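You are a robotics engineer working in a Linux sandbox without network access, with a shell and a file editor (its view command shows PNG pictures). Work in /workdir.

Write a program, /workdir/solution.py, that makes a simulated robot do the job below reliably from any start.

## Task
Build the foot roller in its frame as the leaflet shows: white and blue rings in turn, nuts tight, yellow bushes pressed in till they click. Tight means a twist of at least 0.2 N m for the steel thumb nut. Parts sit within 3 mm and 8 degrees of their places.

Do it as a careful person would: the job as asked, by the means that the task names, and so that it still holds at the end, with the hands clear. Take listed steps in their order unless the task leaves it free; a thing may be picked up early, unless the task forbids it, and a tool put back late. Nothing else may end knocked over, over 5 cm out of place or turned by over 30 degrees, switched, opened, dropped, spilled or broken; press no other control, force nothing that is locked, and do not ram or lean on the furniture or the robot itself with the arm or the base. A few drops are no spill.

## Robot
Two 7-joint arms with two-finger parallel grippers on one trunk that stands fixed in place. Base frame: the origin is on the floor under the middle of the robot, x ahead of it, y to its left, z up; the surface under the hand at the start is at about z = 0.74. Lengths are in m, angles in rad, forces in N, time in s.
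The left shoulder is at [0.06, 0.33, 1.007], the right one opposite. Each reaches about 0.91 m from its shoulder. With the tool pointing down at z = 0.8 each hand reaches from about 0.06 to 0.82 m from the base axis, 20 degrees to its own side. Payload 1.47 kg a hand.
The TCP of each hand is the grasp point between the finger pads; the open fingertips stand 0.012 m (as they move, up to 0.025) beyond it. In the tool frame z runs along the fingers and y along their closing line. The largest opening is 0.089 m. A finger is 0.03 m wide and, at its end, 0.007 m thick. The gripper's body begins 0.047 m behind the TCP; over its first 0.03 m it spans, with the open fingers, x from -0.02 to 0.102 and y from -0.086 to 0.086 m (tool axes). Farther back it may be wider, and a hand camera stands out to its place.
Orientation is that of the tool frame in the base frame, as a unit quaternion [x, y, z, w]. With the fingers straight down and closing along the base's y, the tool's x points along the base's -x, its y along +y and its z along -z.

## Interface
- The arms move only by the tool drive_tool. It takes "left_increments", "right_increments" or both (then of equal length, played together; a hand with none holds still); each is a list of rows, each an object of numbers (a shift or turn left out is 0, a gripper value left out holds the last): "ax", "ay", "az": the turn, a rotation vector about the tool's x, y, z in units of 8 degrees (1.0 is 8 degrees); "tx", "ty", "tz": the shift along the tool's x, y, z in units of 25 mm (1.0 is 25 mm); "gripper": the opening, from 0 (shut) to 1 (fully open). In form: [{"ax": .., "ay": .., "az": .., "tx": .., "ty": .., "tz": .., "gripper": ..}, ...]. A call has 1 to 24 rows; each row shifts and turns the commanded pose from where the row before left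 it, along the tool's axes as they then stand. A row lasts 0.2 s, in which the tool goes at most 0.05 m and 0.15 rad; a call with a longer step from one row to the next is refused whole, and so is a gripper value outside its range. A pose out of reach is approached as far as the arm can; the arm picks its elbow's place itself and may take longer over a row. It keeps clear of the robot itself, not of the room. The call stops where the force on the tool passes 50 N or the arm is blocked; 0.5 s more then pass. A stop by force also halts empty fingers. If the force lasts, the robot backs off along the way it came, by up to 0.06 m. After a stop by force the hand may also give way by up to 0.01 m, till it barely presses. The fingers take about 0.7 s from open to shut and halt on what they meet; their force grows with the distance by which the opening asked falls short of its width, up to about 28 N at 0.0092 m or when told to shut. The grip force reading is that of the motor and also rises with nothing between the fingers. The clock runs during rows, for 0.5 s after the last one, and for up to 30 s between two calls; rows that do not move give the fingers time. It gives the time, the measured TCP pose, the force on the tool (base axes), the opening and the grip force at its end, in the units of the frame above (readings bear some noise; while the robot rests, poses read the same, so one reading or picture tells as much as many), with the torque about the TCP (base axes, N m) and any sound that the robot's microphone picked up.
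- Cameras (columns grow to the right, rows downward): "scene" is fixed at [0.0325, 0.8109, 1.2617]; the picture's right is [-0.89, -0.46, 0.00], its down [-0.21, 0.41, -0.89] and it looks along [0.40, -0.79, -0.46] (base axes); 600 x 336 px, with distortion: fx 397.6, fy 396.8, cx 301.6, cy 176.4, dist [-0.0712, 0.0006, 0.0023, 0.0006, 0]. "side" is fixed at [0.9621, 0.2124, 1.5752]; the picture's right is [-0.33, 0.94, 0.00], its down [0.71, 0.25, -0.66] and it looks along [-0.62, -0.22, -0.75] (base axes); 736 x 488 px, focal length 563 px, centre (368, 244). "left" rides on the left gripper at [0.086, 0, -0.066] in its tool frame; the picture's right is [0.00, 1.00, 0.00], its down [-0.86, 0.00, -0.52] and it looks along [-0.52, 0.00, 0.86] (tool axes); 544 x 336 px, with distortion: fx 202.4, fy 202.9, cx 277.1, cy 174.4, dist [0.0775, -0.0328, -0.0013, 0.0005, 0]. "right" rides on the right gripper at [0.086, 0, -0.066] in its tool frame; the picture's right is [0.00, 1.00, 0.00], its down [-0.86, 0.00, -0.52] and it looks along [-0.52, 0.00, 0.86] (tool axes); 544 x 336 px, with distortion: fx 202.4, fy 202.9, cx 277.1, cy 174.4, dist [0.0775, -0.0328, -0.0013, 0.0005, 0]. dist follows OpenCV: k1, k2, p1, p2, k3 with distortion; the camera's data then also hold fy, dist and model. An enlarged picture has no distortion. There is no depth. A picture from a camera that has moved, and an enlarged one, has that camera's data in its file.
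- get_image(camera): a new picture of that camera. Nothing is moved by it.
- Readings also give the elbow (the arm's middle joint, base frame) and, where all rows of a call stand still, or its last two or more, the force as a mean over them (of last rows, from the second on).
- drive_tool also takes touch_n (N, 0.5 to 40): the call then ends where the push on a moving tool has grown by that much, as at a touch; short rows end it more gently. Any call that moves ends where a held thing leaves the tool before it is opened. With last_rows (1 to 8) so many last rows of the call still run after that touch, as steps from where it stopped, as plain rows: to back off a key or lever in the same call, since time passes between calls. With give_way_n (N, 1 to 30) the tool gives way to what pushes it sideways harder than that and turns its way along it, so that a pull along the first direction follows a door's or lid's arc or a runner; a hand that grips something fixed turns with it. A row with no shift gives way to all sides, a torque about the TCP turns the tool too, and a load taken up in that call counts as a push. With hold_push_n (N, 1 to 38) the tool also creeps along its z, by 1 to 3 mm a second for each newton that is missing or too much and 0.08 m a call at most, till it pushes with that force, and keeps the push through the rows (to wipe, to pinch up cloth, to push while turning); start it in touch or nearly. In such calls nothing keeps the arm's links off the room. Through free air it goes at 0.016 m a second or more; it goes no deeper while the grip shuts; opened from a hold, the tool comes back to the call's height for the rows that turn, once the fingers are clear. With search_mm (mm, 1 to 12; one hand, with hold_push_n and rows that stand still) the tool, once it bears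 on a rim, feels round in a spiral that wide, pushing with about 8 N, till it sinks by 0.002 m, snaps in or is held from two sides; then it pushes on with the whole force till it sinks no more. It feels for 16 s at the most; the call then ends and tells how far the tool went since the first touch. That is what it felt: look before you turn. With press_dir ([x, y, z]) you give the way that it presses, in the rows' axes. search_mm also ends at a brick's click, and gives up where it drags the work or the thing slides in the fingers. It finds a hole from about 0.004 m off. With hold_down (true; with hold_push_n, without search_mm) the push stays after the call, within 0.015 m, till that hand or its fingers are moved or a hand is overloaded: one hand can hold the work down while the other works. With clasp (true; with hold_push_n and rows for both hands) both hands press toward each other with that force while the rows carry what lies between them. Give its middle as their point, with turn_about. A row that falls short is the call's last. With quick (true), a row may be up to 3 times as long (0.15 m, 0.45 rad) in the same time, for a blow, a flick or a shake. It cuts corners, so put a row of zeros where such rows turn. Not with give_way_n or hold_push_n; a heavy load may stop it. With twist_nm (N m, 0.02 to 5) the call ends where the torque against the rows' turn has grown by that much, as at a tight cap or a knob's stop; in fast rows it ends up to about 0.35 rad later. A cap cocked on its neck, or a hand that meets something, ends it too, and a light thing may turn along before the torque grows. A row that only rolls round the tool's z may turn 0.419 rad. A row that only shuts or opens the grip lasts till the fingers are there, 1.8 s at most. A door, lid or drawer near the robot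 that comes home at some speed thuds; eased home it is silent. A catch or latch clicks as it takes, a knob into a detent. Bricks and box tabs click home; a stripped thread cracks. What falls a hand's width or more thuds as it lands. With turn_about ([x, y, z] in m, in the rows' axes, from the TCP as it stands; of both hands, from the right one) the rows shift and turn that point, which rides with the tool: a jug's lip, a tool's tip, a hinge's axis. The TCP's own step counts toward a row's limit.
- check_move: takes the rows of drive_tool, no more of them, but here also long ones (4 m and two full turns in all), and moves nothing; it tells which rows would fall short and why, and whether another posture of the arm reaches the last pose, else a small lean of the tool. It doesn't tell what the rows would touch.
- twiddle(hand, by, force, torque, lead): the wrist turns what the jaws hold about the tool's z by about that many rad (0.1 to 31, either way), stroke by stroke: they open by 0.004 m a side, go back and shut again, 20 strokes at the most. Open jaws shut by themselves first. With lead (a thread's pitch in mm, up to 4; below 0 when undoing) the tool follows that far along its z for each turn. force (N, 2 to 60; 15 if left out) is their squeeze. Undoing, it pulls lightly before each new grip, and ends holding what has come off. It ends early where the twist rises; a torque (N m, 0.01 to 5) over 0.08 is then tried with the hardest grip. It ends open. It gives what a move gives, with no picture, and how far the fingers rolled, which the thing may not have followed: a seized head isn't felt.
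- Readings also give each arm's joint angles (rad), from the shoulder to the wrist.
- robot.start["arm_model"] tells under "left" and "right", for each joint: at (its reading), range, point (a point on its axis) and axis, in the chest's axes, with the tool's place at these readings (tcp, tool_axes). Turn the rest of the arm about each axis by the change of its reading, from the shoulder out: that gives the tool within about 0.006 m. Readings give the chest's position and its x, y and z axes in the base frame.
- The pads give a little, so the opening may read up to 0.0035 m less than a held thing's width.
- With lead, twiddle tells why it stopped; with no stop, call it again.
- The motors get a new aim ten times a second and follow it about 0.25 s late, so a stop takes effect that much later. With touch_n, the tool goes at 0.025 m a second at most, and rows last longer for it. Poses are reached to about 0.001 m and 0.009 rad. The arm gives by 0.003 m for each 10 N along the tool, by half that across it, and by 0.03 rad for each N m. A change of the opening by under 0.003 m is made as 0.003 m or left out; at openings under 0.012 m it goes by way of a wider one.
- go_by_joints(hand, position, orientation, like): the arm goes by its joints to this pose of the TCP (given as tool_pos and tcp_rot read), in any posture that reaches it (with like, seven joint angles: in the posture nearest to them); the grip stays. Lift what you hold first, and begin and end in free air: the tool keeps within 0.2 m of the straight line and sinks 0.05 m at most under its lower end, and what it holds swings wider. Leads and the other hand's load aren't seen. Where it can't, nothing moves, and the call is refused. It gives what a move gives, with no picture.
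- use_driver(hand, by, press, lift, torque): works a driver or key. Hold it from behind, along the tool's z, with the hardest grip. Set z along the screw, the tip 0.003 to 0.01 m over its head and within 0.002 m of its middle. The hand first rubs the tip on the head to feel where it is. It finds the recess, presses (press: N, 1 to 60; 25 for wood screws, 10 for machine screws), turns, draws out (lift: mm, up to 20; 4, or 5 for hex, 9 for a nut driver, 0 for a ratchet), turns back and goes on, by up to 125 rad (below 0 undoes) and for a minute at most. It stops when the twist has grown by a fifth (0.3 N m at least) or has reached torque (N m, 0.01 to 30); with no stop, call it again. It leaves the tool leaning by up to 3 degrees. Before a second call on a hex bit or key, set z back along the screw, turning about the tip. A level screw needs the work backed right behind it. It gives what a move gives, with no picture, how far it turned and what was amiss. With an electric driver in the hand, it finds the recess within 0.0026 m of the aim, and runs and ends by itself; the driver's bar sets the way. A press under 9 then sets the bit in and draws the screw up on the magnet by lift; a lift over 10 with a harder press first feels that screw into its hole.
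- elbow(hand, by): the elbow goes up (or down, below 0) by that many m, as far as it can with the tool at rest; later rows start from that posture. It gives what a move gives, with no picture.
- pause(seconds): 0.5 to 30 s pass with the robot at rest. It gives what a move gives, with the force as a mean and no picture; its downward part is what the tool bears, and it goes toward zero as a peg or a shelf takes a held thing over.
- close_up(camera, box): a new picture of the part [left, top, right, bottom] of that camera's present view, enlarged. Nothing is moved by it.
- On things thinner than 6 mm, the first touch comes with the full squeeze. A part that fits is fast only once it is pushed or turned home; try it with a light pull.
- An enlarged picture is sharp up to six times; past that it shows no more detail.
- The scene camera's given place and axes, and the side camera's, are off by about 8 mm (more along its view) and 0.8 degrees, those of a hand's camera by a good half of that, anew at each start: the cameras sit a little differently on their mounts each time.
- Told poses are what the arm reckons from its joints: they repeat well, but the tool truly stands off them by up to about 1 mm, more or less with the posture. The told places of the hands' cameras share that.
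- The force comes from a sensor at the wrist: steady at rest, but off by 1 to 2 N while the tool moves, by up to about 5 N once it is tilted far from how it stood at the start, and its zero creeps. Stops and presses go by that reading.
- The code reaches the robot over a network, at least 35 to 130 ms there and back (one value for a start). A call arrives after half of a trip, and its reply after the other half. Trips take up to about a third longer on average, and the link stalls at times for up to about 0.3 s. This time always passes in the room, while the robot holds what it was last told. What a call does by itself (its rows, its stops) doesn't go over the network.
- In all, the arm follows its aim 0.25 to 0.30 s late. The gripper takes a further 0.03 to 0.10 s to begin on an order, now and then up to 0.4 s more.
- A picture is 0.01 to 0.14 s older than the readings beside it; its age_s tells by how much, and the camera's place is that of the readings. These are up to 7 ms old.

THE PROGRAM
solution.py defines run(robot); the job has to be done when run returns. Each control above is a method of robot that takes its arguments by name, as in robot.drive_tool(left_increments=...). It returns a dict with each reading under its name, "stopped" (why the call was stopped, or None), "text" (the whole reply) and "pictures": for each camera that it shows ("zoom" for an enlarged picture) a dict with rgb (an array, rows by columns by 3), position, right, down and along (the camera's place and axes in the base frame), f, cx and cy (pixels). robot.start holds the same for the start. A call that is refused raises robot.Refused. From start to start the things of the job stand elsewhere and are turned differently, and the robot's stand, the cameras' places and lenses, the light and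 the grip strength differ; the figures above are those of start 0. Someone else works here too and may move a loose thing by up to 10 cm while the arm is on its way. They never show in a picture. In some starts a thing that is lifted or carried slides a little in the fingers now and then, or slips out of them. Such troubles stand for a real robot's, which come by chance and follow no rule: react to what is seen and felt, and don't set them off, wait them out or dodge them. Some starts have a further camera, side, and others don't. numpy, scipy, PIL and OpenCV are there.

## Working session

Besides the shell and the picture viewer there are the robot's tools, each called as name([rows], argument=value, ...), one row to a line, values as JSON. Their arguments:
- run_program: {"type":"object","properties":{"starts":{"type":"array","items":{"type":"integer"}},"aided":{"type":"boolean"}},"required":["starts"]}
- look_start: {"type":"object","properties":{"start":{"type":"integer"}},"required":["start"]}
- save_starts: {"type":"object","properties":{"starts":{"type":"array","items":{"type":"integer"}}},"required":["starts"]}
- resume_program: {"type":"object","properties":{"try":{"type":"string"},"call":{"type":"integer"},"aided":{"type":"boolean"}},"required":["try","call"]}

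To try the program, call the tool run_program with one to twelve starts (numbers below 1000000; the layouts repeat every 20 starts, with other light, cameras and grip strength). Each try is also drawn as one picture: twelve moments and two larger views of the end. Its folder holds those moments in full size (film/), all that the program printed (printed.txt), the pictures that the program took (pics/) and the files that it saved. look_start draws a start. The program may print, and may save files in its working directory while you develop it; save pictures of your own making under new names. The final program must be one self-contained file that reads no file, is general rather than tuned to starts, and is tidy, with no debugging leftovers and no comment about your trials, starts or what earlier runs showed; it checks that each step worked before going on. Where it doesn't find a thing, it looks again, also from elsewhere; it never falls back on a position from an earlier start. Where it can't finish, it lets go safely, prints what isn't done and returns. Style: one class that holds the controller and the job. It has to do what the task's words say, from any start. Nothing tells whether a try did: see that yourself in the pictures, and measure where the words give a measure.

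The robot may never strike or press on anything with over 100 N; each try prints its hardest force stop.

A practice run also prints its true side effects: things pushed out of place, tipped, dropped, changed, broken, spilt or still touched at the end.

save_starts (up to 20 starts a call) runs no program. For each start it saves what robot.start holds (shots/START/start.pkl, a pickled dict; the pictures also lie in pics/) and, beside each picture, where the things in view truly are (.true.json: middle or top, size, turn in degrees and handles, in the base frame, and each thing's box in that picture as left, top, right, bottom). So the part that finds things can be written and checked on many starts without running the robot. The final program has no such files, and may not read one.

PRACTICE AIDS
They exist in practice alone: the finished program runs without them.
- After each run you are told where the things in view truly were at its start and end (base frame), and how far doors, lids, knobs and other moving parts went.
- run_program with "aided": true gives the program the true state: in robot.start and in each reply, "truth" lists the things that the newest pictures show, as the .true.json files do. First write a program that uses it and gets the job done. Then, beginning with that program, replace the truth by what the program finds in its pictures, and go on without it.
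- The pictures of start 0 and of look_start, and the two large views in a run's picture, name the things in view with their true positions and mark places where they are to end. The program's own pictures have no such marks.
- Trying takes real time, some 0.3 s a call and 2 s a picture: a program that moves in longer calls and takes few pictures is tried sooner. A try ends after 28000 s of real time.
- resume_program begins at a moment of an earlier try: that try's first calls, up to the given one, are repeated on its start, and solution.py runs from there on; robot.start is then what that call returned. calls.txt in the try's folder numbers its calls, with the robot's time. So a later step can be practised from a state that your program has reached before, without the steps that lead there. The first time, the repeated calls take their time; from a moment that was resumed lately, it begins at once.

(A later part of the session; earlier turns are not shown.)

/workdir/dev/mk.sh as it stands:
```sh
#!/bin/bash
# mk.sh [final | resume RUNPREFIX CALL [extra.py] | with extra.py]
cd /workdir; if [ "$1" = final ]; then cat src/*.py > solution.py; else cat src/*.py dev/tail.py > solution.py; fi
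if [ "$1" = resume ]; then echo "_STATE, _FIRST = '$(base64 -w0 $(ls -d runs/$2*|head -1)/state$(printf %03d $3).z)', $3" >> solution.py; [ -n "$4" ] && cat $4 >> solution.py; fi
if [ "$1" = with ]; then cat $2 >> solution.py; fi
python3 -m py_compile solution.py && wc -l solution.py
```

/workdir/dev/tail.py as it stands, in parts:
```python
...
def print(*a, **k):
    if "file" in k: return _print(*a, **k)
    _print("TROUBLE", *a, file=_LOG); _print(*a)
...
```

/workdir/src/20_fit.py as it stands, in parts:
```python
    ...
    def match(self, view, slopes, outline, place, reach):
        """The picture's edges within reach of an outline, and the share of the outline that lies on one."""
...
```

```bash
cd /workdir; cut -c1-200 runs/025_start49/log.txt | head -36; dev/mk.sh with dev/x3.py
```

```text
ADD 16 yellow bush -30 call 337
  #338 drive r t948 r14  p[357.2, -288.2, 939.5] F[0.7, 0.6, 0.2] M[-0.08, 0.08, -0.02] g88.4 q[0.0, -0.9, 0.1, 2.9, 0.1, 0.8, -0.1] 
 things ye95(258,-300)
 fit1 locate bush 0.98 d[0.5, -0.9, 0.3, 0.0, 0.0, 0.0] at[258.5, -300.9, 756.3]
 plan right yaw-135 lean-0.15 room30 direct False
  #341 drive r t954 r17  p[261.6, -297.1, 803.0] F[0.7, 0.4, 0.4] M[-0.04, 0.08, 0.0] g37.0 q[0.2, -0.5, 0.0, 3.0, -0.1, 0.8, -0.5] 
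 fit2 close_on bush 0.96 d[0.5, 0.5, 0.4, 0.0, 0.0, 0.0] at[258.5, -301.6, 756.7]
  #343 drive r t955 r1  p[262.3, -297.9, 786.8] F[0.8, 0.7, 0.0] M[-0.07, 0.1, 0.0] g37.0 q[0.2, -0.5, 0.1, 3.1, -0.1, 0.7, -0.5] 
  #344 drive r t957 r6 {'touch_n': 6} p[262.4, -297.8, 772.3] F[0.8, 0.3, 0.3] M[-0.02, 0.1, -0.01] g37.0 q[0.2, -0.4, 0.1, 3.1, -0.1, 0.6, -0.5] 
  #345 drive r t958 r1  p[262.5, -297.8, 772.4] F[0.6, 0.3, 0.3] M[-0.02, 0.06, 0.0] g24.8 q[0.2, -0.4, 0.1, 3.1, -0.1, 0.6, -0.5] 
  #346 drive r t960 r6  p[261.8, -297.8, 807.1] F[0.6, 0.2, 0.0] M[-0.01, 0.07, 0.0] g24.8 q[0.2, -0.6, 0.0, 3.0, -0.1, 0.8, -0.5] 
PUT_DOWN ['right'] call 346
  #347 drive r t961 r5  p[311.6, -240.2, 807.7] F[0.6, 0.2, 0.2] M[-0.01, 0.07, -0.01] g24.8 q[0.3, -0.3, 0.1, 2.8, -0.0, 0.7, -0.4] 
  #348 drive r t964 r12 {'touch_n': 3} p[311.7, -240.4, 771.4] F[0.7, 0.3, 0.6] M[-0.04, 0.08, 0.0] g24.8 q[0.2, -0.1, 0.1, 2.8, -0.1, 0.6, -0.3] stopped in row 12 (right hand): the force on the tool 
  #349 drive r t966 r1  p[311.7, -240.4, 771.4] F[0.7, 0.3, 0.3] M[-0.04, 0.07, 0.0] g36.3 q[0.2, -0.1, 0.1, 2.8, -0.1, 0.6, -0.3] 
  #350 drive r t968 r9  p[312.1, -240.0, 940.2] F[0.8, 0.3, 0.3] M[-0.03, 0.1, -0.01] g36.3 q[0.3, -0.6, 0.1, 2.6, -0.0, 1.2, -0.4] 
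  #351 drive r t970 r8  p[343.9, -231.6, 939.8] F[0.3, 0.5, 0.1] M[-0.07, 0.03, -0.01] g88.8 q[0.2, -0.8, 0.1, 2.9, 0.2, 0.8, -0.1] 
 things ye96(308,-244)
 fit3 locate bush 0.98 d[0.4, -0.2, 0.5, 0.0, 0.0, 0.0] at[308.4, -244.2, 756.5]
 plan right yaw-135 lean0 room30 direct True
  #354 drive r t975 r16  p[308.1, -243.9, 803.2] F[0.5, 0.3, 0.2] M[-0.03, 0.05, 0.01] g37.3 q[0.3, -0.4, 0.1, 3.0, 0.0, 0.6, -0.5] 
 fit4 close_on bush 0.99 d[0.3, 0.2, 0.0, 0.0, 0.0, 0.0] at[308.3, -244.5, 756.6]
  #356 drive r t977 r1  p[308.0, -245.2, 787.2] F[0.5, 0.6, 0.2] M[-0.07, 0.06, 0.01] g37.3 q[0.3, -0.3, 0.1, 3.0, 0.0, 0.5, -0.5] 
  #357 drive r t978 r6 {'touch_n': 6} p[309.1, -244.7, 773.1] F[0.5, 0.5, 0.3] M[-0.06, 0.07, 0.01] g37.3 q[0.3, -0.2, 0.1, 3.0, 0.0, 0.4, -0.5] 
  #358 drive r t980 r1  p[309.0, -244.8, 773.1] F[0.7, 0.4, 0.2] M[-0.05, 0.09, 0.01] g24.8 q[0.3, -0.2, 0.1, 3.0, 0.0, 0.4, -0.5] 
  #359 drive r t981 r6  p[309.1, -244.5, 808.2] F[0.5, 0.6, -0.1] M[-0.07, 0.05, 0.01] g24.8 q[0.3, -0.4, 0.0, 3.0, 0.0, 0.6, -0.5] 
  #360 drive r t984 r8  p[355.6, -212.0, 807.4] F[0.4, 0.6, 0.2] M[-0.07, 0.03, 0.01] g24.8 q[0.4, -0.2, -0.1, 2.8, -0.0, 0.6, -1.2] 
  #361 drive r t988 r15  p[455.0, -130.2, 930.9] F[0.6, 0.6, 0.1] M[-0.08, 0.08, 0.0] g24.8 q[0.5, -0.1, 0.0, 2.2, 0.0, 1.0, -1.1] 
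 fit5 check_held bush 0.78 d[1.8, 0.5, 1.0, -0.9, -0.3, 0.0] at[455.5, -132.0, 915.6]
  #363 drive r t990 r3  p[454.8, -128.8, 930.0] F[0.5, 0.4, 0.1] M[-0.05, 0.06, 0.01] g24.8 q[0.5, -0.1, 0.0, 2.2, -0.0, 1.0, -1.1] 
  #364 drive r t992 r11 {'touch_n': 10} p[455.6, -128.7, 901.6] F[-0.4, -0.8, 6.9] M[-0.12, 0.06, 0.01] g24.8 q[0.5, -0.0, 0.0, 2.3, -0.0, 0.9, -1.1] 
  #365 drive r t994 r1  p[455.4, -128.7, 901.7] F[0.5, 0.4, 0.2] M[-0.04, 0.07, 0.0] g37.0 q[0.5, -0.0, 0.0, 2.3, -0.0, 0.9, -1.1] 
  #366 drive r t995 r3  p[454.6, -128.6, 918.3] F[0.5, 0.4, -0.1] M[-0.05, 0.06, 0.0] g37.0 q[0.5, -0.0, 0.0, 2.2, -0.0, 0.9, -1.1] 
  #367 drive r t996 r3  p[455.5, -128.2, 920.9] F[0.4, 0.6, 0.0] M[-0.08, 0.04, 0.0] g37.0 q[0.5, -0.0, 0.0, 2.2, -0.0, 0.9, -1.1] 
  #368 drive r t998 r4  p[455.4, -130.4, 924.3] F[0.5, 0.6, 0.0] M[-0.08, 0.07, 0.0] g12.9 q[0.5, -0.0, 0.0, 2.2, 0.0, 1.0, -1.1] 
  #369 drive r t1000 r6 {'touch_n': 4} p[455.3, -130.4, 911.4] F[1.4, 0.7, 2.1] M[-0.06, 0.05, 0.01] g12.9 q[0.5, -0.0, 0.0, 2.2, 0.0, 0.9, -1.1] 
1476 solution.py
```

run_program(starts=[41,42,45,46,50,51,53,57], aided=true)

```text
start 41: the program ran to its end; ended at 1612 s after 671 calls; force stops 0; side effects: none; picture: runs/026_start41/film.png
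truly, at the start (base frame, m): hexagon shaft middle [0.425, -0.015, 0.815], turned -90.0 degrees; knobbed ring middle [0.581, 0.125, 0.749], turned -110.0 degrees; ribbed ring middle [0.651, -0.196, 0.749], turned -52.0 degrees; knobbed ring middle [0.483, 0.097, 0.749], turned -82.0 degrees; ribbed ring middle [0.444, -0.146, 0.749], turned 55.0 degrees; knobbed ring middle [0.771, 0.285, 0.749], turned -81.0 degrees; hexagon shaft middle [0.425, -0.085, 0.815], turned -90.0 degrees; ribbed ring middle [0.602, -0.29, 0.749], turned -154.0 degrees; knobbed ring middle [0.665, 0.041, 0.749], turned -130.0 degrees; ribbed ring middle [0.62, -0.036, 0.749], turned 81.0 degrees; knobbed ring middle [0.683, 0.281, 0.749], turned -135.0 degrees; ribbed ring middle [0.458, -0.26, 0.749], turned -21.0 degrees; side plate middle [0.399, 0.249, 0.745], turned 93.0 degrees; flanged bush middle [0.387, -0.37, 0.748], turned -115.0 degrees; steel thumb nut middle [0.536, -0.238, 0.747], turned -161.0 degrees; flanged bush middle [0.482, -0.356, 0.748], turned -21.0 degrees
truly, at the end (base frame, m): hexagon shaft middle [0.555, -0.02, 0.823], turned -90.0 degrees; knobbed ring middle [0.556, -0.019, 0.817], turned -120.0 degrees; ribbed ring middle [0.556, -0.019, 0.799], turned -60.0 degrees; knobbed ring middle [0.556, -0.08, 0.799], turned -60.0 degrees; ribbed ring middle [0.556, -0.08, 0.781], turned 0.0 degrees; knobbed ring middle [0.556, -0.019, 0.853], turned -120.0 degrees; hexagon shaft middle [0.555, -0.079, 0.823], turned -90.0 degrees; ribbed ring middle [0.556, -0.079, 0.853], turned -121.0 degrees; knobbed ring middle [0.555, -0.02, 0.781], turned -60.0 degrees; ribbed ring middle [0.556, -0.08, 0.817], turned -60.0 degrees; knobbed ring middle [0.556, -0.079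, 0.835], turned 180.0 degrees; ribbed ring middle [0.556, -0.019, 0.835], turned 0.0 degrees; side plate middle [0.556, -0.049, 0.869], turned 90.0 degrees; flanged bush middle [0.556, -0.079, 0.877], turned -39.0 degrees; steel thumb nut middle [0.555, 0.027, 0.882], turned 109.0 degrees; flanged bush middle [0.556, -0.019, 0.877], turned 37.0 degrees
Trying again: the blue ring is no longer where it was.
Trying again: the white ring has slipped out of the fingers.
Trying again: the white ring has slipped out of the fingers.
Trying again: the blue ring has slipped out of the fingers.
Trying again: the blue ring has slipped out of the fingers.
Trying again: the top plate has slipped out of the fingers.
Trying again: the thumb nut has slipped out of the fingers.
Trying again: the thumb nut has slipped out of the fingers.
fitted 17 calls 671

start 42: the program ran to its end; ended at 1995 s after 824 calls; force stops 0; side effects: none; picture: runs/026_start42/film.png
truly, at the start (base frame, m): hexagon shaft middle [0.325, 0.035, 0.815], turned -90.0 degrees; knobbed ring middle [0.529, 0.19, 0.749], turned -100.0 degrees; ribbed ring middle [0.34, -0.148, 0.749], turned 154.0 degrees; knobbed ring middle [0.459, 0.275, 0.749], turned 13.0 degrees; ribbed ring middle [0.545, 0.013, 0.749], turned -158.0 degrees; knobbed ring middle [0.613, 0.287, 0.749], turned -166.0 degrees; hexagon shaft middle [0.325, -0.035, 0.815], turned -90.0 degrees; ribbed ring middle [0.542, -0.063, 0.749], turned -83.0 degrees; knobbed ring middle [0.445, 0.162, 0.749], turned 61.0 degrees; ribbed ring middle [0.459, -0.167, 0.749], turned -46.0 degrees; knobbed ring middle [0.445, 0.504, 0.749], turned 3.0 degrees; ribbed ring middle [0.3, -0.356, 0.749], turned 24.0 degrees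; side plate middle [0.308, 0.298, 0.745], turned 66.0 degrees; flanged bush middle [0.272, -0.288, 0.748], turned -103.0 degrees; steel thumb nut middle [0.377, -0.083, 0.747], turned 179.0 degrees; flanged bush middle [0.591, -0.293, 0.748], turned -41.0 degrees
truly, at the end (base frame, m): hexagon shaft middle [0.455, 0.031, 0.823], turned -90.0 degrees; knobbed ring middle [0.455, -0.03, 0.799], turned -118.0 degrees; ribbed ring middle [0.455, 0.031, 0.835], turned 179.0 degrees; knobbed ring middle [0.455, 0.031, 0.817], turned 1.0 degrees; ribbed ring middle [0.455, -0.03, 0.781], turned -118.0 degrees; knobbed ring middle [0.455, -0.03, 0.835], turned 180.0 degrees; hexagon shaft middle [0.455, -0.029, 0.823], turned -89.0 degrees; ribbed ring middle [0.455, 0.031, 0.799], turned 121.0 degrees; knobbed ring middle [0.455, 0.031, 0.781], turned 121.0 degrees; ribbed ring middle [0.455, -0.03, 0.817], turned 2.0 degrees; knobbed ring middle [0.455, 0.031, 0.853], turned -61.0 degrees; ribbed ring middle [0.455, -0.029, 0.853], turned 61.0 degrees; side plate middle [0.455, 0.001, 0.869], turned 90.0 degrees; flanged bush middle [0.455, -0.029, 0.877], turned 56.0 degrees; steel thumb nut middle [0.455, 0.076, 0.882], turned 179.0 degrees; flanged bush middle [0.455, 0.031, 0.877], turned -124.0 degrees
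Trying again: the blue ring has slipped out of the fingers.
Trying again: the blue ring has slipped out of the fingers.
Trying again: the white ring has slipped out of the fingers.
Trying again: the blue ring has slipped out of the fingers.
Trying again: the thumb nut has slipped out of the fingers.
Trying again: the thumb nut has slipped out of the fingers.
Trying again: the yellow bush has slipped out of the fingers.
Trying again: the yellow bush has slipped out of the fingers.
Trying again: the yellow bush has slipped out of the fingers.
Trying again: the yellow bush has slipped out of the fingers.
fitted 17 calls 824

start 45: the program ran to its end; ended at 1776 s after 723 calls; force stops 0; side effects: none; picture: runs/026_start45/film.png
truly, at the start (base frame, m): hexagon shaft middle [0.325, 0.085, 0.815], turned -90.0 degrees; knobbed ring middle [0.545, 0.284, 0.749], turned -124.0 degrees; ribbed ring middle [0.413, -0.221, 0.749], turned -120.0 degrees; knobbed ring middle [0.538, 0.112, 0.749], turned 128.0 degrees; ribbed ring middle [0.559, -0.074, 0.749], turned 171.0 degrees; knobbed ring middle [0.581, 0.418, 0.749], turned 112.0 degrees; hexagon shaft middle [0.325, 0.015, 0.815], turned -90.0 degrees; ribbed ring middle [0.296, -0.212, 0.749], turned -142.0 degrees; knobbed ring middle [0.303, -0.094, 0.749], turned -120.0 degrees; ribbed ring middle [0.339, -0.348, 0.749], turned -162.0 degrees; knobbed ring middle [0.424, 0.22, 0.749], turned 120.0 degrees; ribbed ring middle [0.524, -0.453, 0.749], turned -23.0 degrees; side plate middle [0.338, 0.355, 0.745], turned -85.0 degrees; flanged bush middle [0.259, 0.045, 0.748], turned 113.0 degrees; steel thumb nut middle [0.423, -0.298, 0.747], turned -108.0 degrees; flanged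 bush middle [0.382, 0.104, 0.748], turned -177.0 degrees
truly, at the end (base frame, m): hexagon shaft middle [0.455, 0.08, 0.823], turned -84.0 degrees; knobbed ring middle [0.455, 0.08, 0.817], turned -115.0 degrees; ribbed ring middle [0.455, 0.08, 0.799], turned -115.0 degrees; knobbed ring middle [0.455, 0.08, 0.781], turned 71.0 degrees; ribbed ring middle [0.456, 0.02, 0.781], turned 177.0 degrees; knobbed ring middle [0.456, 0.019, 0.835], turned 57.0 degrees; hexagon shaft middle [0.455, 0.02, 0.823], turned -93.0 degrees; ribbed ring middle [0.456, 0.019, 0.817], turned -123.0 degrees; knobbed ring middle [0.455, 0.08, 0.853], turned -176.0 degrees; ribbed ring middle [0.455, 0.08, 0.835], turned -118.0 degrees; knobbed ring middle [0.456, 0.02, 0.799], turned -122.0 degrees; ribbed ring middle [0.456, 0.02, 0.853], turned -63.0 degrees; side plate middle [0.456, 0.049, 0.869], turned -90.0 degrees; flanged bush middle [0.456, 0.019, 0.877], turned 120.0 degrees; steel thumb nut middle [0.455, 0.126, 0.882], turned -71.0 degrees; flanged bush middle [0.456, 0.079, 0.877], turned -127.0 degrees
Trying again: the blue ring has slipped out of the fingers.
Trying again: the white ring has slipped out of the fingers.
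Trying again: the white ring has slipped out of the fingers.
Trying again: the white ring has slipped out of the fingers.
Trying again: the white ring did not go onto the shaft.
Trying again: the blue ring has slipped out of the fingers.
Trying again: the white ring has slipped out of the fingers.
Trying again: the thumb nut has slipped out of the fingers.
Trying again: the yellow bush did not go in.
fitted 17 calls 723

start 46: the program ran to its end; ended at 5040 s after 1858 calls; force stops 0; side effects: fr nut1 on the floor; picture: runs/026_start46/film.png
truly, at the start (base frame, m): hexagon shaft middle [0.425, 0.085, 0.815], turned -90.0 degrees; knobbed ring middle [0.655, 0.187, 0.749], turned -76.0 degrees; ribbed ring middle [0.477, -0.263, 0.749], turned 169.0 degrees; knobbed ring middle [0.534, 0.196, 0.749], turned 49.0 degrees; ribbed ring middle [0.511, -0.352, 0.749], turned -173.0 degrees; knobbed ring middle [0.656, 0.428, 0.749], turned -118.0 degrees; hexagon shaft middle [0.425, 0.015, 0.815], turned -90.0 degrees; ribbed ring middle [0.54, -0.246, 0.749], turned 160.0 degrees; knobbed ring middle [0.427, 0.25, 0.749], turned 108.0 degrees; ribbed ring middle [0.655, -0.035, 0.749], turned -177.0 degrees; knobbed ring middle [0.687, 0.292, 0.749], turned 31.0 degrees; ribbed ring middle [0.64, -0.355, 0.749], turned -60.0 degrees; side plate middle [0.491, 0.469, 0.745], turned -144.0 degrees; flanged bush middle [0.715, -0.302, 0.748], turned -131.0 degrees; steel thumb nut middle [0.371, -0.228, 0.747], turned -103.0 degrees; flanged bush middle [0.635, 0.036, 0.748], turned 67.0 degrees
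truly, at the end (base frame, m): hexagon shaft middle [0.555, 0.08, 0.823], turned -90.0 degrees; knobbed ring middle [0.555, 0.08, 0.781], turned -117.0 degrees; ribbed ring middle [0.555, 0.02, 0.817], turned 178.0 degrees; knobbed ring middle [0.555, 0.02, 0.799], turned -1.0 degrees; ribbed ring middle [0.555, 0.02, 0.853], turned -60.0 degrees; knobbed ring middle [0.555, 0.08, 0.853], turned 119.0 degrees; hexagon shaft middle [0.555, 0.02, 0.823], turned -90.0 degrees; ribbed ring middle [0.555, 0.08, 0.799], turned -180.0 degrees; knobbed ring middle [0.555, 0.08, 0.817], turned 120.0 degrees; ribbed ring middle [0.555, 0.02, 0.781], turned 179.0 degrees; knobbed ring middle [0.555, 0.02, 0.835], turned -1.0 degrees; ribbed ring middle [0.555, 0.08, 0.835], turned -1.0 degrees; side plate middle [0.556, 0.05, 0.869], turned 90.0 degrees; flanged bush middle [0.715, -0.302, 0.748], turned -131.0 degrees; steel thumb nut middle [0.555, 0.126, 0.882], turned -90.0 degrees; flanged bush middle [0.635, 0.036, 0.748], turned 67.0 degrees
Trying again: the white ring has slipped out of the fingers.
Trying again: the white ring has slipped out of the fingers.
Trying again: the blue ring has slipped out of the fingers.
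Trying again: the fingers did not close on the blue ring.
Trying again: the fingers did not close on the blue ring.
Trying again: the fingers did not close on the blue ring.
Trying again: the fingers did not close on the blue ring.
Trying again: the white ring has slipped out of the fingers.
Trying again: the thumb nut has slipped out of the fingers.
Trying again: the thumb nut has slipped out of the fingers.
Trying again: there is no room to grip the thumb nut.
Trying again: the fallen thumb nut was not found.
Trying again: no thumb nut lies flat on the bench.
Trying again: there is no room to grip the thumb nut.
Trying again: the fingers did not close on the thumb nut.
Trying again: there is no room to grip the thumb nut.
Trying again: the thumb nut has slipped out of the fingers.
Trying again: the thumb nut has slipped out of the fingers.
Trying again: there is no room to grip the thumb nut.
Stopped because there is no room to grip the thumb nut. Not done: thumb nut, yellow bush, yellow bush.
fitted 14 calls 1858

start 50: the program ran to its end; ended at 2062 s after 899 calls; force stops 0; side effects: none; picture: runs/026_start50/film.png
truly, at the start (base frame, m): hexagon shaft middle [0.375, 0.085, 0.815], turned -90.0 degrees; knobbed ring middle [0.484, 0.352, 0.749], turned 119.0 degrees; ribbed ring middle [0.471, -0.287, 0.749], turned 61.0 degrees; knobbed ring middle [0.507, 0.527, 0.749], turned 100.0 degrees; ribbed ring middle [0.348, -0.099, 0.749], turned 40.0 degrees; knobbed ring middle [0.486, 0.218, 0.749], turned 42.0 degrees; hexagon shaft middle [0.375, 0.015, 0.815], turned -90.0 degrees; ribbed ring middle [0.733, -0.189, 0.749], turned 112.0 degrees; knobbed ring middle [0.602, 0.111, 0.749], turned 44.0 degrees; ribbed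 ring middle [0.322, 0.06, 0.749], turned 142.0 degrees; knobbed ring middle [0.347, 0.436, 0.749], turned -128.0 degrees; ribbed ring middle [0.556, -0.113, 0.749], turned -158.0 degrees; side plate middle [0.342, 0.258, 0.745], turned 97.0 degrees; flanged bush middle [0.627, -0.002, 0.748], turned 41.0 degrees; steel thumb nut middle [0.374, -0.265, 0.747], turned -90.0 degrees; flanged bush middle [0.652, -0.324, 0.748], turned 24.0 degrees
truly, at the end (base frame, m): hexagon shaft middle [0.506, 0.081, 0.823], turned -93.0 degrees; knobbed ring middle [0.506, 0.081, 0.817], turned 61.0 degrees; ribbed ring middle [0.506, 0.02, 0.853], turned 118.0 degrees; knobbed ring middle [0.506, 0.081, 0.853], turned 59.0 degrees; ribbed ring middle [0.505, 0.02, 0.817], turned 57.0 degrees; knobbed ring middle [0.505, 0.021, 0.799], turned -61.0 degrees; hexagon shaft middle [0.505, 0.021, 0.823], turned -92.0 degrees; ribbed ring middle [0.506, 0.081, 0.835], turned 119.0 degrees; knobbed ring middle [0.506, 0.08, 0.781], turned 59.0 degrees; ribbed ring middle [0.506, 0.081, 0.799], turned -1.0 degrees; knobbed ring middle [0.506, 0.02, 0.835], turned 178.0 degrees; ribbed ring middle [0.505, 0.021, 0.781], turned -5.0 degrees; side plate middle [0.506, 0.051, 0.869], turned 90.0 degrees; flanged bush middle [0.506, 0.081, 0.877], turned 32.0 degrees; steel thumb nut middle [0.505, -0.026, 0.882], turned 147.0 degrees; flanged bush middle [0.506, 0.021, 0.877], turned -19.0 degrees
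Trying again: the blue ring has slipped out of the fingers.
Trying again: the blue ring has slipped out of the fingers.
Trying again: the blue ring has slipped out of the fingers.
Trying again: the blue ring has slipped out of the fingers.
Trying again: the white ring has slipped out of the fingers.
Trying again: the blue ring has slipped out of the fingers.
Trying again: the white ring has slipped out of the fingers.
Trying again: the thumb nut has slipped out of the fingers.
Trying again: the thumb nut has slipped out of the fingers.
Trying again: the yellow bush has slipped out of the fingers.
Trying again: the yellow bush has slipped out of the fingers.
Trying again: the yellow bush has slipped out of the fingers.
Trying again: the yellow bush has slipped out of the fingers.
fitted 17 calls 899

start 51: the program ran to its end; ended at 4967 s after 1988 calls; force stops 0; side effects: fr bush0 is still touched; picture: runs/026_start51/film.png
truly, at the start (base frame, m): hexagon shaft middle [0.275, 0.035, 0.815], turned -90.0 degrees; knobbed ring middle [0.525, -0.056, 0.749], turned 87.0 degrees; ribbed ring middle [0.293, -0.134, 0.749], turned 93.0 degrees; knobbed ring middle [0.537, 0.079, 0.749], turned -130.0 degrees; ribbed ring middle [0.498, -0.245, 0.749], turned 83.0 degrees; knobbed ring middle [0.463, 0.225, 0.749], turned -34.0 degrees; hexagon shaft middle [0.275, -0.035, 0.815], turned -90.0 degrees; ribbed ring middle [0.295, -0.263, 0.749], turned -141.0 degrees; knobbed ring middle [0.33, 0.109, 0.749], turned 80.0 degrees; ribbed ring middle [0.416, -0.251, 0.749], turned 130.0 degrees; knobbed ring middle [0.456, 0.351, 0.749], turned -20.0 degrees; ribbed ring middle [0.469, -0.473, 0.749], turned 9.0 degrees; side plate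 middle [0.314, 0.28, 0.745], turned -108.0 degrees; flanged bush middle [0.363, -0.143, 0.748], turned 39.0 degrees; steel thumb nut middle [0.492, -0.156, 0.747], turned 104.0 degrees; flanged bush middle [0.313, -0.44, 0.748], turned 30.0 degrees
truly, at the end (base frame, m): hexagon shaft middle [0.405, 0.03, 0.823], turned -91.0 degrees; knobbed ring middle [0.405, -0.03, 0.799], turned 0.0 degrees; ribbed ring middle [0.405, -0.03, 0.781], turned 60.0 degrees; knobbed ring middle [0.405, 0.03, 0.817], turned 119.0 degrees; ribbed ring middle [0.405, -0.03, 0.817], turned 119.0 degrees; knobbed ring middle [0.405, -0.03, 0.835], turned -60.0 degrees; hexagon shaft middle [0.405, -0.03, 0.823], turned -90.0 degrees; ribbed ring middle [0.405, 0.03, 0.835], turned -121.0 degrees; knobbed ring middle [0.405, 0.03, 0.781], turned -6.0 degrees; ribbed ring middle [0.405, 0.03, 0.799], turned 176.0 degrees; knobbed ring middle [0.405, 0.03, 0.853], turned -61.0 degrees; ribbed ring middle [0.405, -0.03, 0.853], turned 60.0 degrees; side plate middle [0.405, 0.001, 0.869], turned -90.0 degrees; flanged bush middle [0.17, -0.095, 0.747], turned 180.0 degrees; steel thumb nut middle [0.405, 0.076, 0.882], turned 37.0 degrees; flanged bush middle [0.405, 0.031, 0.877], turned 122.0 degrees
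Trying again: the blue ring has slipped out of the fingers.
Trying again: the blue ring has slipped out of the fingers.
Trying again: the white ring has slipped out of the fingers.
Trying again: the blue ring has slipped out of the fingers.
Trying again: the white ring has slipped out of the fingers.
Trying again: the fallen white ring was not found.
Trying again: the white ring has slipped out of the fingers.
Trying again: the fingers did not close on the white ring.
Trying again: the fallen white ring was not found.
Trying again: the white ring has slipped out of the fingers.
Trying again: the fingers did not close on the white ring.
Trying again: the fingers did not close on the white ring.
Trying again: the thumb nut has slipped out of the fingers.
Trying again: the thumb nut has slipped out of the fingers.
Trying again: the thumb nut has slipped out of the fingers.
Trying again: the yellow bush has slipped out of the fingers.
Trying again: the fallen yellow bush was not found.
Trying again: no yellow bush lies flat on the bench.
Trying again: the fallen yellow bush was not found.
Trying again: no yellow bush lies flat on the bench.
Trying again: the fallen yellow bush was not found.
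Trying again: no yellow bush lies flat on the bench.
Trying again: the fallen yellow bush was not found.
Trying again: no yellow bush lies flat on the bench.
Stopped because the fallen yellow bush was not found. Not done: yellow bush.
fitted 16 calls 1988

start 53: the program ran to its end; ended at 1970 s after 826 calls; force stops 0; side effects: none; picture: runs/026_start53/film.png
truly, at the start (base frame, m): hexagon shaft middle [0.425, 0.035, 0.815], turned -90.0 degrees; knobbed ring middle [0.424, 0.341, 0.749], turned 101.0 degrees; ribbed ring middle [0.491, -0.172, 0.749], turned -15.0 degrees; knobbed ring middle [0.524, 0.156, 0.749], turned 144.0 degrees; ribbed ring middle [0.69, -0.048, 0.749], turned 169.0 degrees; knobbed ring middle [0.631, 0.185, 0.749], turned -21.0 degrees; hexagon shaft middle [0.425, -0.035, 0.815], turned -90.0 degrees; ribbed ring middle [0.648, -0.31, 0.749], turned 29.0 degrees; knobbed ring middle [0.672, 0.028, 0.749], turned -57.0 degrees; ribbed ring middle [0.58, -0.172, 0.749], turned -47.0 degrees; knobbed ring middle [0.399, 0.154, 0.749], turned -103.0 degrees; ribbed ring middle [0.526, -0.362, 0.749], turned 120.0 degrees; side plate middle [0.701, 0.316, 0.745], turned 135.0 degrees; flanged bush middle [0.645, -0.188, 0.748], turned -54.0 degrees; steel thumb nut middle [0.465, -0.243, 0.747], turned 77.0 degrees; flanged bush middle [0.46, -0.335, 0.748], turned 111.0 degrees
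truly, at the end (base frame, m): hexagon shaft middle [0.555, 0.031, 0.823], turned -89.0 degrees; knobbed ring middle [0.555, 0.03, 0.853], turned 61.0 degrees; ribbed ring middle [0.555, -0.03, 0.817], turned -61.0 degrees; knobbed ring middle [0.555, -0.03, 0.799], turned 179.0 degrees; ribbed ring middle [0.555, 0.031, 0.799], turned -177.0 degrees; knobbed ring middle [0.555, 0.03, 0.817], turned -59.0 degrees; hexagon shaft middle [0.555, -0.03, 0.823], turned -91.0 degrees; ribbed ring middle [0.555, 0.03, 0.835], turned 61.0 degrees; knobbed ring middle [0.555, 0.031, 0.781], turned -177.0 degrees; ribbed ring middle [0.555, -0.03, 0.781], turned -61.0 degrees; knobbed ring middle [0.555, -0.03, 0.835], turned 179.0 degrees; ribbed ring middle [0.555, -0.03, 0.853], turned 179.0 degrees; side plate middle [0.555, 0.0, 0.869], turned 90.0 degrees; flanged bush middle [0.555, 0.03, 0.877], turned -150.0 degrees; steel thumb nut middle [0.555, -0.075, 0.882], turned 110.0 degrees; flanged bush middle [0.555, -0.03, 0.877], turned 142.0 degrees
Trying again: the blue ring has slipped out of the fingers.
Trying again: the blue ring has slipped out of the fingers.
Trying again: the white ring has slipped out of the fingers.
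Trying again: the white ring has slipped out of the fingers.
Trying again: the white ring has slipped out of the fingers.
Trying again: the thumb nut has slipped out of the fingers.
Trying again: the yellow bush has slipped out of the fingers.
Trying again: the yellow bush has slipped out of the fingers.
Trying again: the yellow bush has slipped out of the fingers.
fitted 17 calls 826

start 57: the program ran to its end; ended at 2773 s after 1189 calls; force stops 0; side effects: none; picture: runs/026_start57/film.png
truly, at the start (base frame, m): hexagon shaft middle [0.475, -0.015, 0.815], turned -90.0 degrees; knobbed ring middle [0.567, 0.32, 0.749], turned -13.0 degrees; ribbed ring middle [0.736, 0.044, 0.749], turned 56.0 degrees; knobbed ring middle [0.633, 0.099, 0.749], turned 96.0 degrees; ribbed ring middle [0.605, -0.488, 0.749], turned -80.0 degrees; knobbed ring middle [0.729, 0.136, 0.749], turned -47.0 degrees; hexagon shaft middle [0.475, -0.085, 0.815], turned -90.0 degrees; ribbed ring middle [0.757, -0.328, 0.749], turned -176.0 degrees; knobbed ring middle [0.796, 0.301, 0.749], turned -155.0 degrees; ribbed ring middle [0.728, -0.209, 0.749], turned -140.0 degrees; knobbed ring middle [0.657, 0.408, 0.749], turned -45.0 degrees; ribbed ring middle [0.571, -0.354, 0.749], turned -126.0 degrees; side plate middle [0.508, 0.16, 0.745], turned -55.0 degrees; flanged bush middle [0.428, -0.167, 0.748], turned 32.0 degrees; steel thumb nut middle [0.613, -0.252, 0.747], turned -23.0 degrees; flanged bush middle [0.586, -0.183, 0.748], turned -173.0 degrees
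truly, at the end (base frame, m): hexagon shaft middle [0.605, -0.02, 0.823], turned -91.0 degrees; knobbed ring middle [0.605, -0.02, 0.817], turned -116.0 degrees; ribbed ring middle [0.605, -0.08, 0.781], turned 179.0 degrees; knobbed ring middle [0.605, -0.02, 0.781], turned -61.0 degrees; ribbed ring middle [0.606, -0.08, 0.853], turned -61.0 degrees; knobbed ring middle [0.605, -0.08, 0.799], turned -61.0 degrees; hexagon shaft middle [0.605, -0.08, 0.823], turned -90.0 degrees; ribbed ring middle [0.606, -0.02, 0.835], turned 59.0 degrees; knobbed ring middle [0.606, -0.08, 0.835], turned 179.0 degrees; ribbed ring middle [0.605, -0.02, 0.799], turned -121.0 degrees; knobbed ring middle [0.606, -0.02, 0.853], turned -61.0 degrees; ribbed ring middle [0.605, -0.08, 0.817], turned -121.0 degrees; side plate middle [0.606, -0.05, 0.869], turned -90.0 degrees; flanged bush middle [0.606, -0.08, 0.877], turned 78.0 degrees; steel thumb nut middle [0.605, 0.026, 0.882], turned 18.0 degrees; flanged bush middle [0.606, -0.02, 0.877], turned -119.0 degrees
Trying again: the blue ring has slipped out of the fingers.
Trying again: the blue ring has slipped out of the fingers.
Trying again: the white ring has slipped out of the fingers.
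Trying again: the blue ring has slipped out of the fingers.
Trying again: the white ring has slipped out of the fingers.
Trying again: the blue ring has slipped out of the fingers.
Trying again: the blue ring has slipped out of the fingers.
Trying again: the blue ring has slipped out of the fingers.
Trying again: the blue ring has slipped out of the fingers.
Trying again: the white ring has slipped out of the fingers.
Trying again: the top plate has slipped out of the fingers.
Trying again: the thumb nut has slipped out of the fingers.
Trying again: the thumb nut has slipped out of the fingers.
Trying again: the yellow bush has slipped out of the fingers.
Trying again: the yellow bush has slipped out of the fingers.
Trying again: the yellow bush has slipped out of the fingers.
Trying again: the yellow bush has slipped out of the fingers.
fitted 17 calls 1189
```

```bash
cd /workdir; cat dev/rs.sh; awk '/ADD 14/{f=1} f' runs/026_start46/log.txt | grep -E "TROUBLE|examined|righting|PUT_DOWN|heard|RESCUE" | cut -c1-200 | head -70
```

```text
#!/bin/bash
for d in /workdir/runs/$1*; do echo "== $(basename $d)"; grep -a "^ADD\|examined\|righting\|TROUBLE\|RESCUED" $d/log.txt | sed 's/np.float64//g; s/ examined [a-z]* [a-z]* \[[^]]*\]/ex/; s/[()'"'"',]//g; s/TROUBLE/!/; s/righting/rt/; s/flange\|steel //; s/^ADD 0/\nADD/' | tr '\n' '|' | sed 's/||/\n/g' | cut -c1-${2:-900}; echo; done
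TROUBLE Trying again: no thumb nut lies flat on the bench.
RESCUE ['thumb nut'] call 1192
 examined thumb nut [584.0, -54.0, 752.0] False
 examined thumb nut [526.0, 154.0, 752.0] False
 examined thumb nut [526.0, -56.0, 752.0] False
 examined thumb nut [582.0, 156.0, 752.0] False
 examined thumb nut [730.0, 154.0, 752.0] (120, [746.8, 141.3, 750.3], np.float64(-2.9), [])
 righting left None
 righting right None
TROUBLE Trying again: there is no room to grip the thumb nut.
RESCUE ['thumb nut'] call 1273
 examined thumb nut [582.0, 156.0, 752.0] False
 examined thumb nut [526.0, 156.0, 752.0] False
 examined thumb nut [582.0, -56.0, 752.0] False
 examined thumb nut [526.0, -56.0, 752.0] False
 examined thumb nut [776.0, 216.0, 752.0] False
 examined thumb nut [426.0, 116.0, 752.0] (83, [420.4, 115.1, 753.6], np.float64(0.7), [])
 righting left (np.float64(-2.19), [417.0, 127.2, 770.6], 'yaw-74 lean-0.25 put1.00')
TROUBLE Trying again: the fingers did not close on the thumb nut.
RESCUE ['thumb nut'] call 1380
 examined thumb nut [584.0, -54.0, 752.0] False
 examined thumb nut [526.0, -56.0, 752.0] False
 examined thumb nut [526.0, 156.0, 752.0] False
 examined thumb nut [582.0, 154.0, 752.0] False
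 examined thumb nut [790.0, 222.0, 752.0] False
 examined thumb nut [428.0, 116.0, 752.0] False
 examined thumb nut [520.0, 74.0, 752.0] (92, [520.7, 55.0, 753.1], np.float64(0.5), [])
 righting left None
 righting right None
TROUBLE Trying again: there is no room to grip the thumb nut.
RESCUE ['thumb nut'] call 1489
 examined thumb nut [582.0, 156.0, 752.0] False
 examined thumb nut [526.0, -56.0, 752.0] False
 examined thumb nut [582.0, -56.0, 752.0] False
 examined thumb nut [526.0, 156.0, 752.0] False
 examined thumb nut [732.0, 154.0, 752.0] False
 examined thumb nut [426.0, 116.0, 752.0] (85, [420.7, 114.8, 753.9], np.float64(1.1), [])
 righting left (np.float64(-2.13), [417.3, 127.3, 769.1], 'yaw-75 lean-0.50 put0.99')
TROUBLE Trying again: the thumb nut has slipped out of the fingers.
RESCUE ['thumb nut'] call 1596
 examined thumb nut [524.0, 154.0, 752.0] False
 examined thumb nut [424.0, 114.0, 752.0] (85, [420.4, 115.1, 754.0], np.float64(1.0), [])
 righting left (np.float64(-2.17), [416.9, 127.5, 769.2], 'yaw-74 lean-0.50 put0.98')
TROUBLE Trying again: the thumb nut has slipped out of the fingers.
RESCUE ['thumb nut'] call 1640
 examined thumb nut [524.0, 154.0, 752.0] False
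 examined thumb nut [526.0, -54.0, 752.0] False
 examined thumb nut [424.0, 112.0, 752.0] False
 examined thumb nut [730.0, 142.0, 752.0] False
 examined thumb nut [544.0, 46.0, 884.0] False
 examined thumb nut [584.0, 156.0, 752.0] False
 examined thumb nut [520.0, 74.0, 752.0] (92, [520.7, 56.5, 751.0], np.float64(-1.6), [])
 righting left None
 righting right None
TROUBLE Trying again: there is no room to grip the thumb nut.
RESCUE ['thumb nut'] call 1749
 examined thumb nut [524.0, 154.0, 752.0] False
 examined thumb nut [424.0, 114.0, 752.0] False
 examined thumb nut [526.0, -54.0, 752.0] False
 examined thumb nut [730.0, 142.0, 752.0] False
 examined thumb nut [544.0, 46.0, 884.0] False
 examined thumb nut [584.0, 156.0, 752.0] False
 examined thumb nut [520.0, 76.0, 752.0] (92, [520.6, 57.9, 754.2], np.float64(1.6), [])
 righting left None
 righting right None
TROUBLE Stopped because there is no room to grip the thumb nut. Not done: thumb nut, yellow bush, yellow bush.
```

```bash
cd /workdir; awk '/ADD 16/{f=1} f' runs/026_start51/log.txt | grep -E "TROUBLE|examined|righting|PUT_DOWN|heard|RESCUE|suspects" | cut -c1-200 | head -24; echo; grep -B7 "did not close on the blue" runs/026_start46/log.txt | cut -c1-220 | head -30
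```

```text
TROUBLE Trying again: no yellow bush lies flat on the bench.
RESCUE ['yellow bush'] call 1651
 suspects448 [] near [405.0, 0.0]
 suspects449 [] near [405.0, 0.0]
 suspects450 [] near [405.0, 0.0]
 suspects451 [] near [405.0, 0.0]
TROUBLE Trying again: the fallen yellow bush was not found.
TROUBLE Trying again: no yellow bush lies flat on the bench.
RESCUE ['yellow bush'] call 1750
 suspects454 [] near [405.0, 0.0]
 suspects455 [] near [405.0, 0.0]
 suspects456 [] near [405.0, 0.0]
 suspects457 [] near [405.0, 0.0]
TROUBLE Trying again: the fallen yellow bush was not found.
TROUBLE Trying again: no yellow bush lies flat on the bench.
RESCUE ['yellow bush'] call 1853
 suspects460 [] near [405.0, 0.0]
 suspects461 [] near [405.0, 0.0]
 suspects462 [] near [405.0, 0.0]
 suspects463 [] near [405.0, 0.0]
TROUBLE Trying again: the fallen yellow bush was not found.
TROUBLE Trying again: no yellow bush lies flat on the bench.
RESCUE ['yellow bush'] call 1952
 suspects466 [] near [405.0, 0.0]

 righting right (np.float64(0.68), [806.3, -447.1, 773.0], 'yaw-167 lean0.85 put-0.50')
  #330 drive r t693 r24  p[806.3, -446.9, 836.8] F[-0.2, -0.7, -0.7] M[0.08, -0.1, 0.06] g50.1 q[-0.3, 0.8, 0.2, 1.5, 1.3, 0.2, -1.6] 
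  #331 drive r t694 r2  p[805.9, -447.1, 823.2] F[0.0, -0.9, -1.0] M[0.1, -0.1, 0.09] g50.1 q[-0.3, 0.8, 0.2, 1.5, 1.3, 0.2, -1.7] 
  #332 drive r t697 r15 {'touch_n': 5} p[806.2, -448.0, 790.0] F[-2.1, -0.5, 0.1] M[0.07, -0.1, 0.04] g50.1 q[-0.3, 0.9, 0.3, 1.4, 1.4, 0.1, -1.8] stopped in row 12 (right hand): the force on the tool changed by as much 
  #333 drive r t698 r2  p[806.6, -447.5, 791.7] F[0.1, -0.7, -1.0] M[0.08, -0.1, 0.06] g50.1 q[-0.3, 0.9, 0.3, 1.4, 1.4, 0.2, -1.8] 
  #334 drive r t700 r1  p[809.4, -447.6, 803.5] F[-0.8, -0.6, 10.5] M[0.1, -0.2, 0.07] g0.0 q[-0.3, 0.9, 0.3, 1.4, 1.4, 0.2, -1.8] 
  #335 drive r t702 r1  p[809.4, -447.7, 803.1] F[0.1, -0.7, -1.1] M[0.09, -0.09, 0.06] g49.5 q[-0.3, 0.9, 0.3, 1.4, 1.4, 0.1, -1.8] 
TROUBLE Trying again: the fingers did not close on the blue ring.
--
 righting right (np.float64(-1.66), [804.5, -460.2, 773.2], 'yaw25 lean-0.50 put1.00')
  #394 drive r t856 r24  p[674.5, -472.3, 940.1] F[0.1, -1.4, -1.0] M[0.22, -0.03, 0.06] g53.7 q[0.0, 0.5, -0.5, 1.6, 0.7, 1.0, 1.8] 
  #395 drive r t860 r15  p[805.4, -459.5, 822.7] F[0.3, -1.3, -0.6] M[0.18, 0.0, 0.09] g53.7 q[-0.0, 1.0, -0.3, 1.2, 0.8, 0.8, 2.0] 
  #396 drive r t862 r15 {'touch_n': 5} p[804.2, -460.8, 795.7] F[-1.7, -1.2, 0.8] M[0.13, -0.04, 0.03] g53.7 q[-0.0, 1.0, -0.3, 1.2, 0.9, 0.7, 1.9] stopped in row 11 (right hand): the force on the tool changed by as much
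  #397 drive r t864 r2  p[804.9, -460.0, 797.8] F[0.4, -1.2, -0.8] M[0.17, -0.01, 0.07] g53.7 q[-0.0, 1.0, -0.3, 1.2, 0.9, 0.7, 2.0] 
  #398 drive r t866 r1  p[805.1, -460.3, 797.8] F[0.0, -1.2, 0.3] M[0.17, -0.04, 0.06] g0.0 q[-0.0, 1.0, -0.3, 1.2, 0.9, 0.7, 1.9] 
  #399 drive r t868 r1  p[804.6, -460.3, 796.6] F[0.4, -0.9, -0.8] M[0.14, -0.02, 0.06] g53.7 q[-0.0, 1.0, -0.3, 1.2, 0.9, 0.7, 2.0] 
TROUBLE Trying again: the fingers did not close on the blue ring.
--
 righting right (np.float64(-1.04), [806.6, -468.8, 770.9], 'yaw22 lean-0.50 put1.00')
  #457 drive r t1021 r24  p[674.7, -485.6, 939.9] F[0.3, -1.0, -1.2] M[0.18, -0.01, 0.04] g53.7 q[0.0, 0.5, -0.5, 1.6, 0.6, 1.1, 1.7] 
  #458 drive r t1025 r16  p[806.5, -469.1, 821.3] F[0.3, -1.2, -1.2] M[0.17, -0.06, 0.07] g53.7 q[-0.0, 1.0, -0.4, 1.2, 0.9, 0.7, 2.0] 
  #459 drive r t1028 r15 {'touch_n': 5} p[806.8, -469.5, 794.5] F[-1.4, -0.9, -0.4] M[0.18, -0.09, 0.06] g53.7 q[-0.0, 1.0, -0.3, 1.2, 0.9, 0.7, 2.0] stopped in row 11 (right hand): the force on the tool changed by as mu
  #460 drive r t1029 r2  p[807.2, -469.1, 796.4] F[0.4, -1.3, -1.3] M[0.19, -0.05, 0.07] g53.7 q[-0.0, 1.0, -0.3, 1.2, 0.9, 0.7, 2.0] 
  #461 drive r t1030 r1  p[807.4, -469.1, 798.4] F[-0.1, -1.1, 1.5] M[0.15, -0.04, 0.07] g0.0 q[-0.0, 1.0, -0.3, 1.2, 0.9, 0.7, 2.0] 
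  #462 drive r t1031 r1  p[807.2, -469.2, 795.8] F[0.1, -1.2, -1.2] M[0.19, -0.08, 0.07] g53.7 q[-0.0, 1.0, -0.3, 1.2, 0.9, 0.7, 2.0] 
TROUBLE Trying again: the fingers did not close on the blue ring.
--
 righting right (np.float64(-1.74), [809.0, -451.8, 771.8], 'yaw21 lean-0.50 put1.00')
  #520 drive r t1183 r24  p[674.5, -468.9, 940.8] F[0.0, -1.4, -0.8] M[0.21, -0.03, 0.04] g53.7 q[0.1, 0.5, -0.5, 1.6, 0.6, 1.0, 1.7] 
  #521 drive r t1187 r16  p[809.3, -452.1, 821.9] F[0.4, -1.1, -0.6] M[0.15, 0.01, 0.06] g53.7 q[0.0, 1.0, -0.4, 1.2, 0.9, 0.7, 2.0] 
```

```bash
cd /workdir; for b in 01[0-9] 023 024; do grep -ah "slipped out" runs/${b}_*/printed.txt; done | sort | uniq -c; echo; grep -ah "slipped out" runs/026_*/printed.txt | grep -E "shaft|plate" | sort | uniq -c; echo slides; python3 - <<'E'
import glob,re
n={}
for f in sorted(glob.glob('runs/01[3-9]*/log.txt')+glob.glob('runs/02[346]*/log.txt')):
    for l in open(f,errors='ignore'):
        m=re.match(r' fit\d+ check_held (\S+) (\S+) d(\[.*?\])',l)
        if m:
            d=eval(m[3]); n[m[1]]=n.get(m[1],0)+1
            if (abs(d[2])>3.2 or abs(d[0])>3.5) and float(m[2])>0.5: print(f.split('/')[1],m[1],m[2],d)
print(n)
E
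grep -a -A22 "ADD 0" runs/019_start24/log.txt | cut -c1-250
```

```text
      3 Trying again: the blue ring has slipped out of the fingers.
      3 Trying again: the thumb nut has slipped out of the fingers.
      1 Trying again: the top plate has slipped out of the fingers.
      2 Trying again: the white ring has slipped out of the fingers.
      2 the blue ring has slipped out of the fingers
      2 the thumb nut has slipped out of the fingers
      2 the white ring has slipped out of the fingers

      2 Trying again: the top plate has slipped out of the fingers.
slides
013_start5 blue 0.92 [-0.8, -0.4, -4.8, 0.0, 0.2, 0.6]
017_start0 shaft 0.91 [0.5, 0.3, -26.4, 0.1, 0.1, -0.0]
017_start6 blue 0.94 [-0.1, 0.3, -5.1, 0.1, -0.0, 0.7]
019_start19 white 0.84 [0.7, -0.8, 3.7, 5.0, -0.2, -0.3]
019_start5 blue 0.94 [0.4, -0.7, -3.8, -0.0, -0.2, 0.7]
019_start5 plate 0.72 [-0.6, -0.2, -3.7, -0.2, 0.0, 0.0]
023_start37 blue 0.94 [-0.3, -0.4, -3.5, 0.0, 0.3, 0.6]
026_start46 blue 0.95 [-0.5, -0.1, -4.7, 0.0, 0.3, -0.7]
{'shaft': 110, 'blue': 257, 'white': 259, 'plate': 70, 'nut': 99, 'bush': 97}
ADD 0 shaft 30 call 48
  #49 drive l t97 r17  p[378.2, -16.6, 939.4] F[0.0, 0.3, 0.4] M[-0.05, 0.0, 0.01] g88.8 q[0.4, 0.0, 0.4, 2.1, -0.0, 1.0, -0.7] 
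 fit17 locate_shaft shaft 0.93 d[3.8, 3.2, -1.6, 0.0, 0.0, 0.0] at[374.8, -13.2, 881.4]
 plan left yaw90 lean0 room20 direct True
  #51 drive l t99 r5  p[375.1, -13.0, 927.7] F[-0.2, 0.2, 0.3] M[-0.02, -0.03, 0.01] g23.5 q[0.4, 0.0, 0.4, 2.1, -0.0, 1.0, -0.7] 
 fit18 close_on shaft 0.96 d[0.0, -0.2, -0.1, 0.0, 0.0, 0.0] at[374.9, -13.2, 881.3]
  #53 drive l t100 r1  p[374.4, -13.0, 912.0] F[-0.1, 0.0, 0.3] M[0.0, -0.01, 0.01] g23.5 q[0.4, 0.1, 0.4, 2.1, -0.0, 0.9, -0.7] 
  #54 drive l t104 r16 {'touch_n': 6} p[374.8, -12.8, 855.9] F[-0.1, 0.1, 0.4] M[-0.02, -0.02, 0.01] g23.5 q[0.4, 0.2, 0.4, 2.2, -0.1, 0.8, -0.7] 
  #55 drive l t105 r1  p[375.0, -12.9, 856.1] F[0.1, 0.1, 0.6] M[-0.04, -0.03, 0.01] g12.0 q[0.4, 0.2, 0.4, 2.2, -0.1, 0.8, -0.7] 
  #56 drive l t107 r6  p[374.7, -13.0, 891.4] F[-0.2, 0.2, -1.1] M[-0.04, -0.02, 0.01] g12.0 q[0.4, 0.1, 0.4, 2.2, -0.0, 0.9, -0.7] 
  #57 drive l t110 r13  p[505.1, -18.5, 924.5] F[-0.2, 0.1, -1.1] M[-0.02, -0.03, 0.01] g12.0 q[0.4, 0.4, 0.4, 1.7, -0.1, 1.1, -0.8] 
 fit19 check_held shaft 0.91 d[-0.4, 0.0, 0.2, 0.1, -0.2, -0.0] at[505.1, -18.8, 949.7]
  #59 drive l t111 r3  p[505.0, -18.5, 924.5] F[-0.2, 0.0, -1.0] M[0.0, -0.02, 0.01] g12.0 q[0.4, 0.4, 0.4, 1.7, -0.1, 1.1, -0.8] 
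  #60 drive l t116 r18 {'touch_n': 10} p[505.2, -18.6, 864.2] F[-1.4, 0.7, 3.9] M[0.07, 0.03, 0.02] g12.0 q[0.4, 0.4, 0.3, 1.8, -0.2, 0.9, -0.8] 
  #61 drive l t117 r1  p[505.1, -18.5, 864.1] F[-0.3, -0.2, 0.3] M[0.02, -0.04, 0.02] g24.4 q[0.4, 0.4, 0.3, 1.8, -0.2, 0.9, -0.8] 
  #62 drive l t119 r6  p[504.8, -18.4, 937.8] F[0.0, -0.4, 0.0] M[0.06, 0.0, 0.0] g24.4 q[0.4, 0.4, 0.4, 1.7, -0.1, 1.1, -0.8] 
 fit20 on_spindle shaft 0.86 d[-7.5, 0.6, 9.3, -0.1, -1.6, -0.0] at[504.2, -26.0, 899.1]
TROUBLE the shaft is not on its seat yet
 fit21 on_spindle shaft 0.83 d[-7.3, 0.6, 9.0, -0.1, -1.5, -0.0] at[504.2, -25.8, 898.8]
  #65 drive l t122 r9  p[377.5, -86.4, 939.8] F[-0.1, 0.0, 0.2] M[0.0, -0.02, 0.01] g88.8 q[0.5, 0.2, 0.5, 1.9, -0.1, 1.1, -0.6] 
 fit22 locate_shaft shaft 0.95 d[3.6, 3.2, -1.8, 0.0, 0.0, 0.0] at[374.8, -83.4, 881.2]
 plan left yaw90 lean0 room30 direct True
  #67 drive l t124 r5  p[374.8, -83.1, 928.1] F[0.0, 0.1, 0.0] M[0.0, -0.01, 0.0] g23.5 q[0.5, 0.2, 0.5, 1.9, -0.1, 1.0, -0.6] 
```

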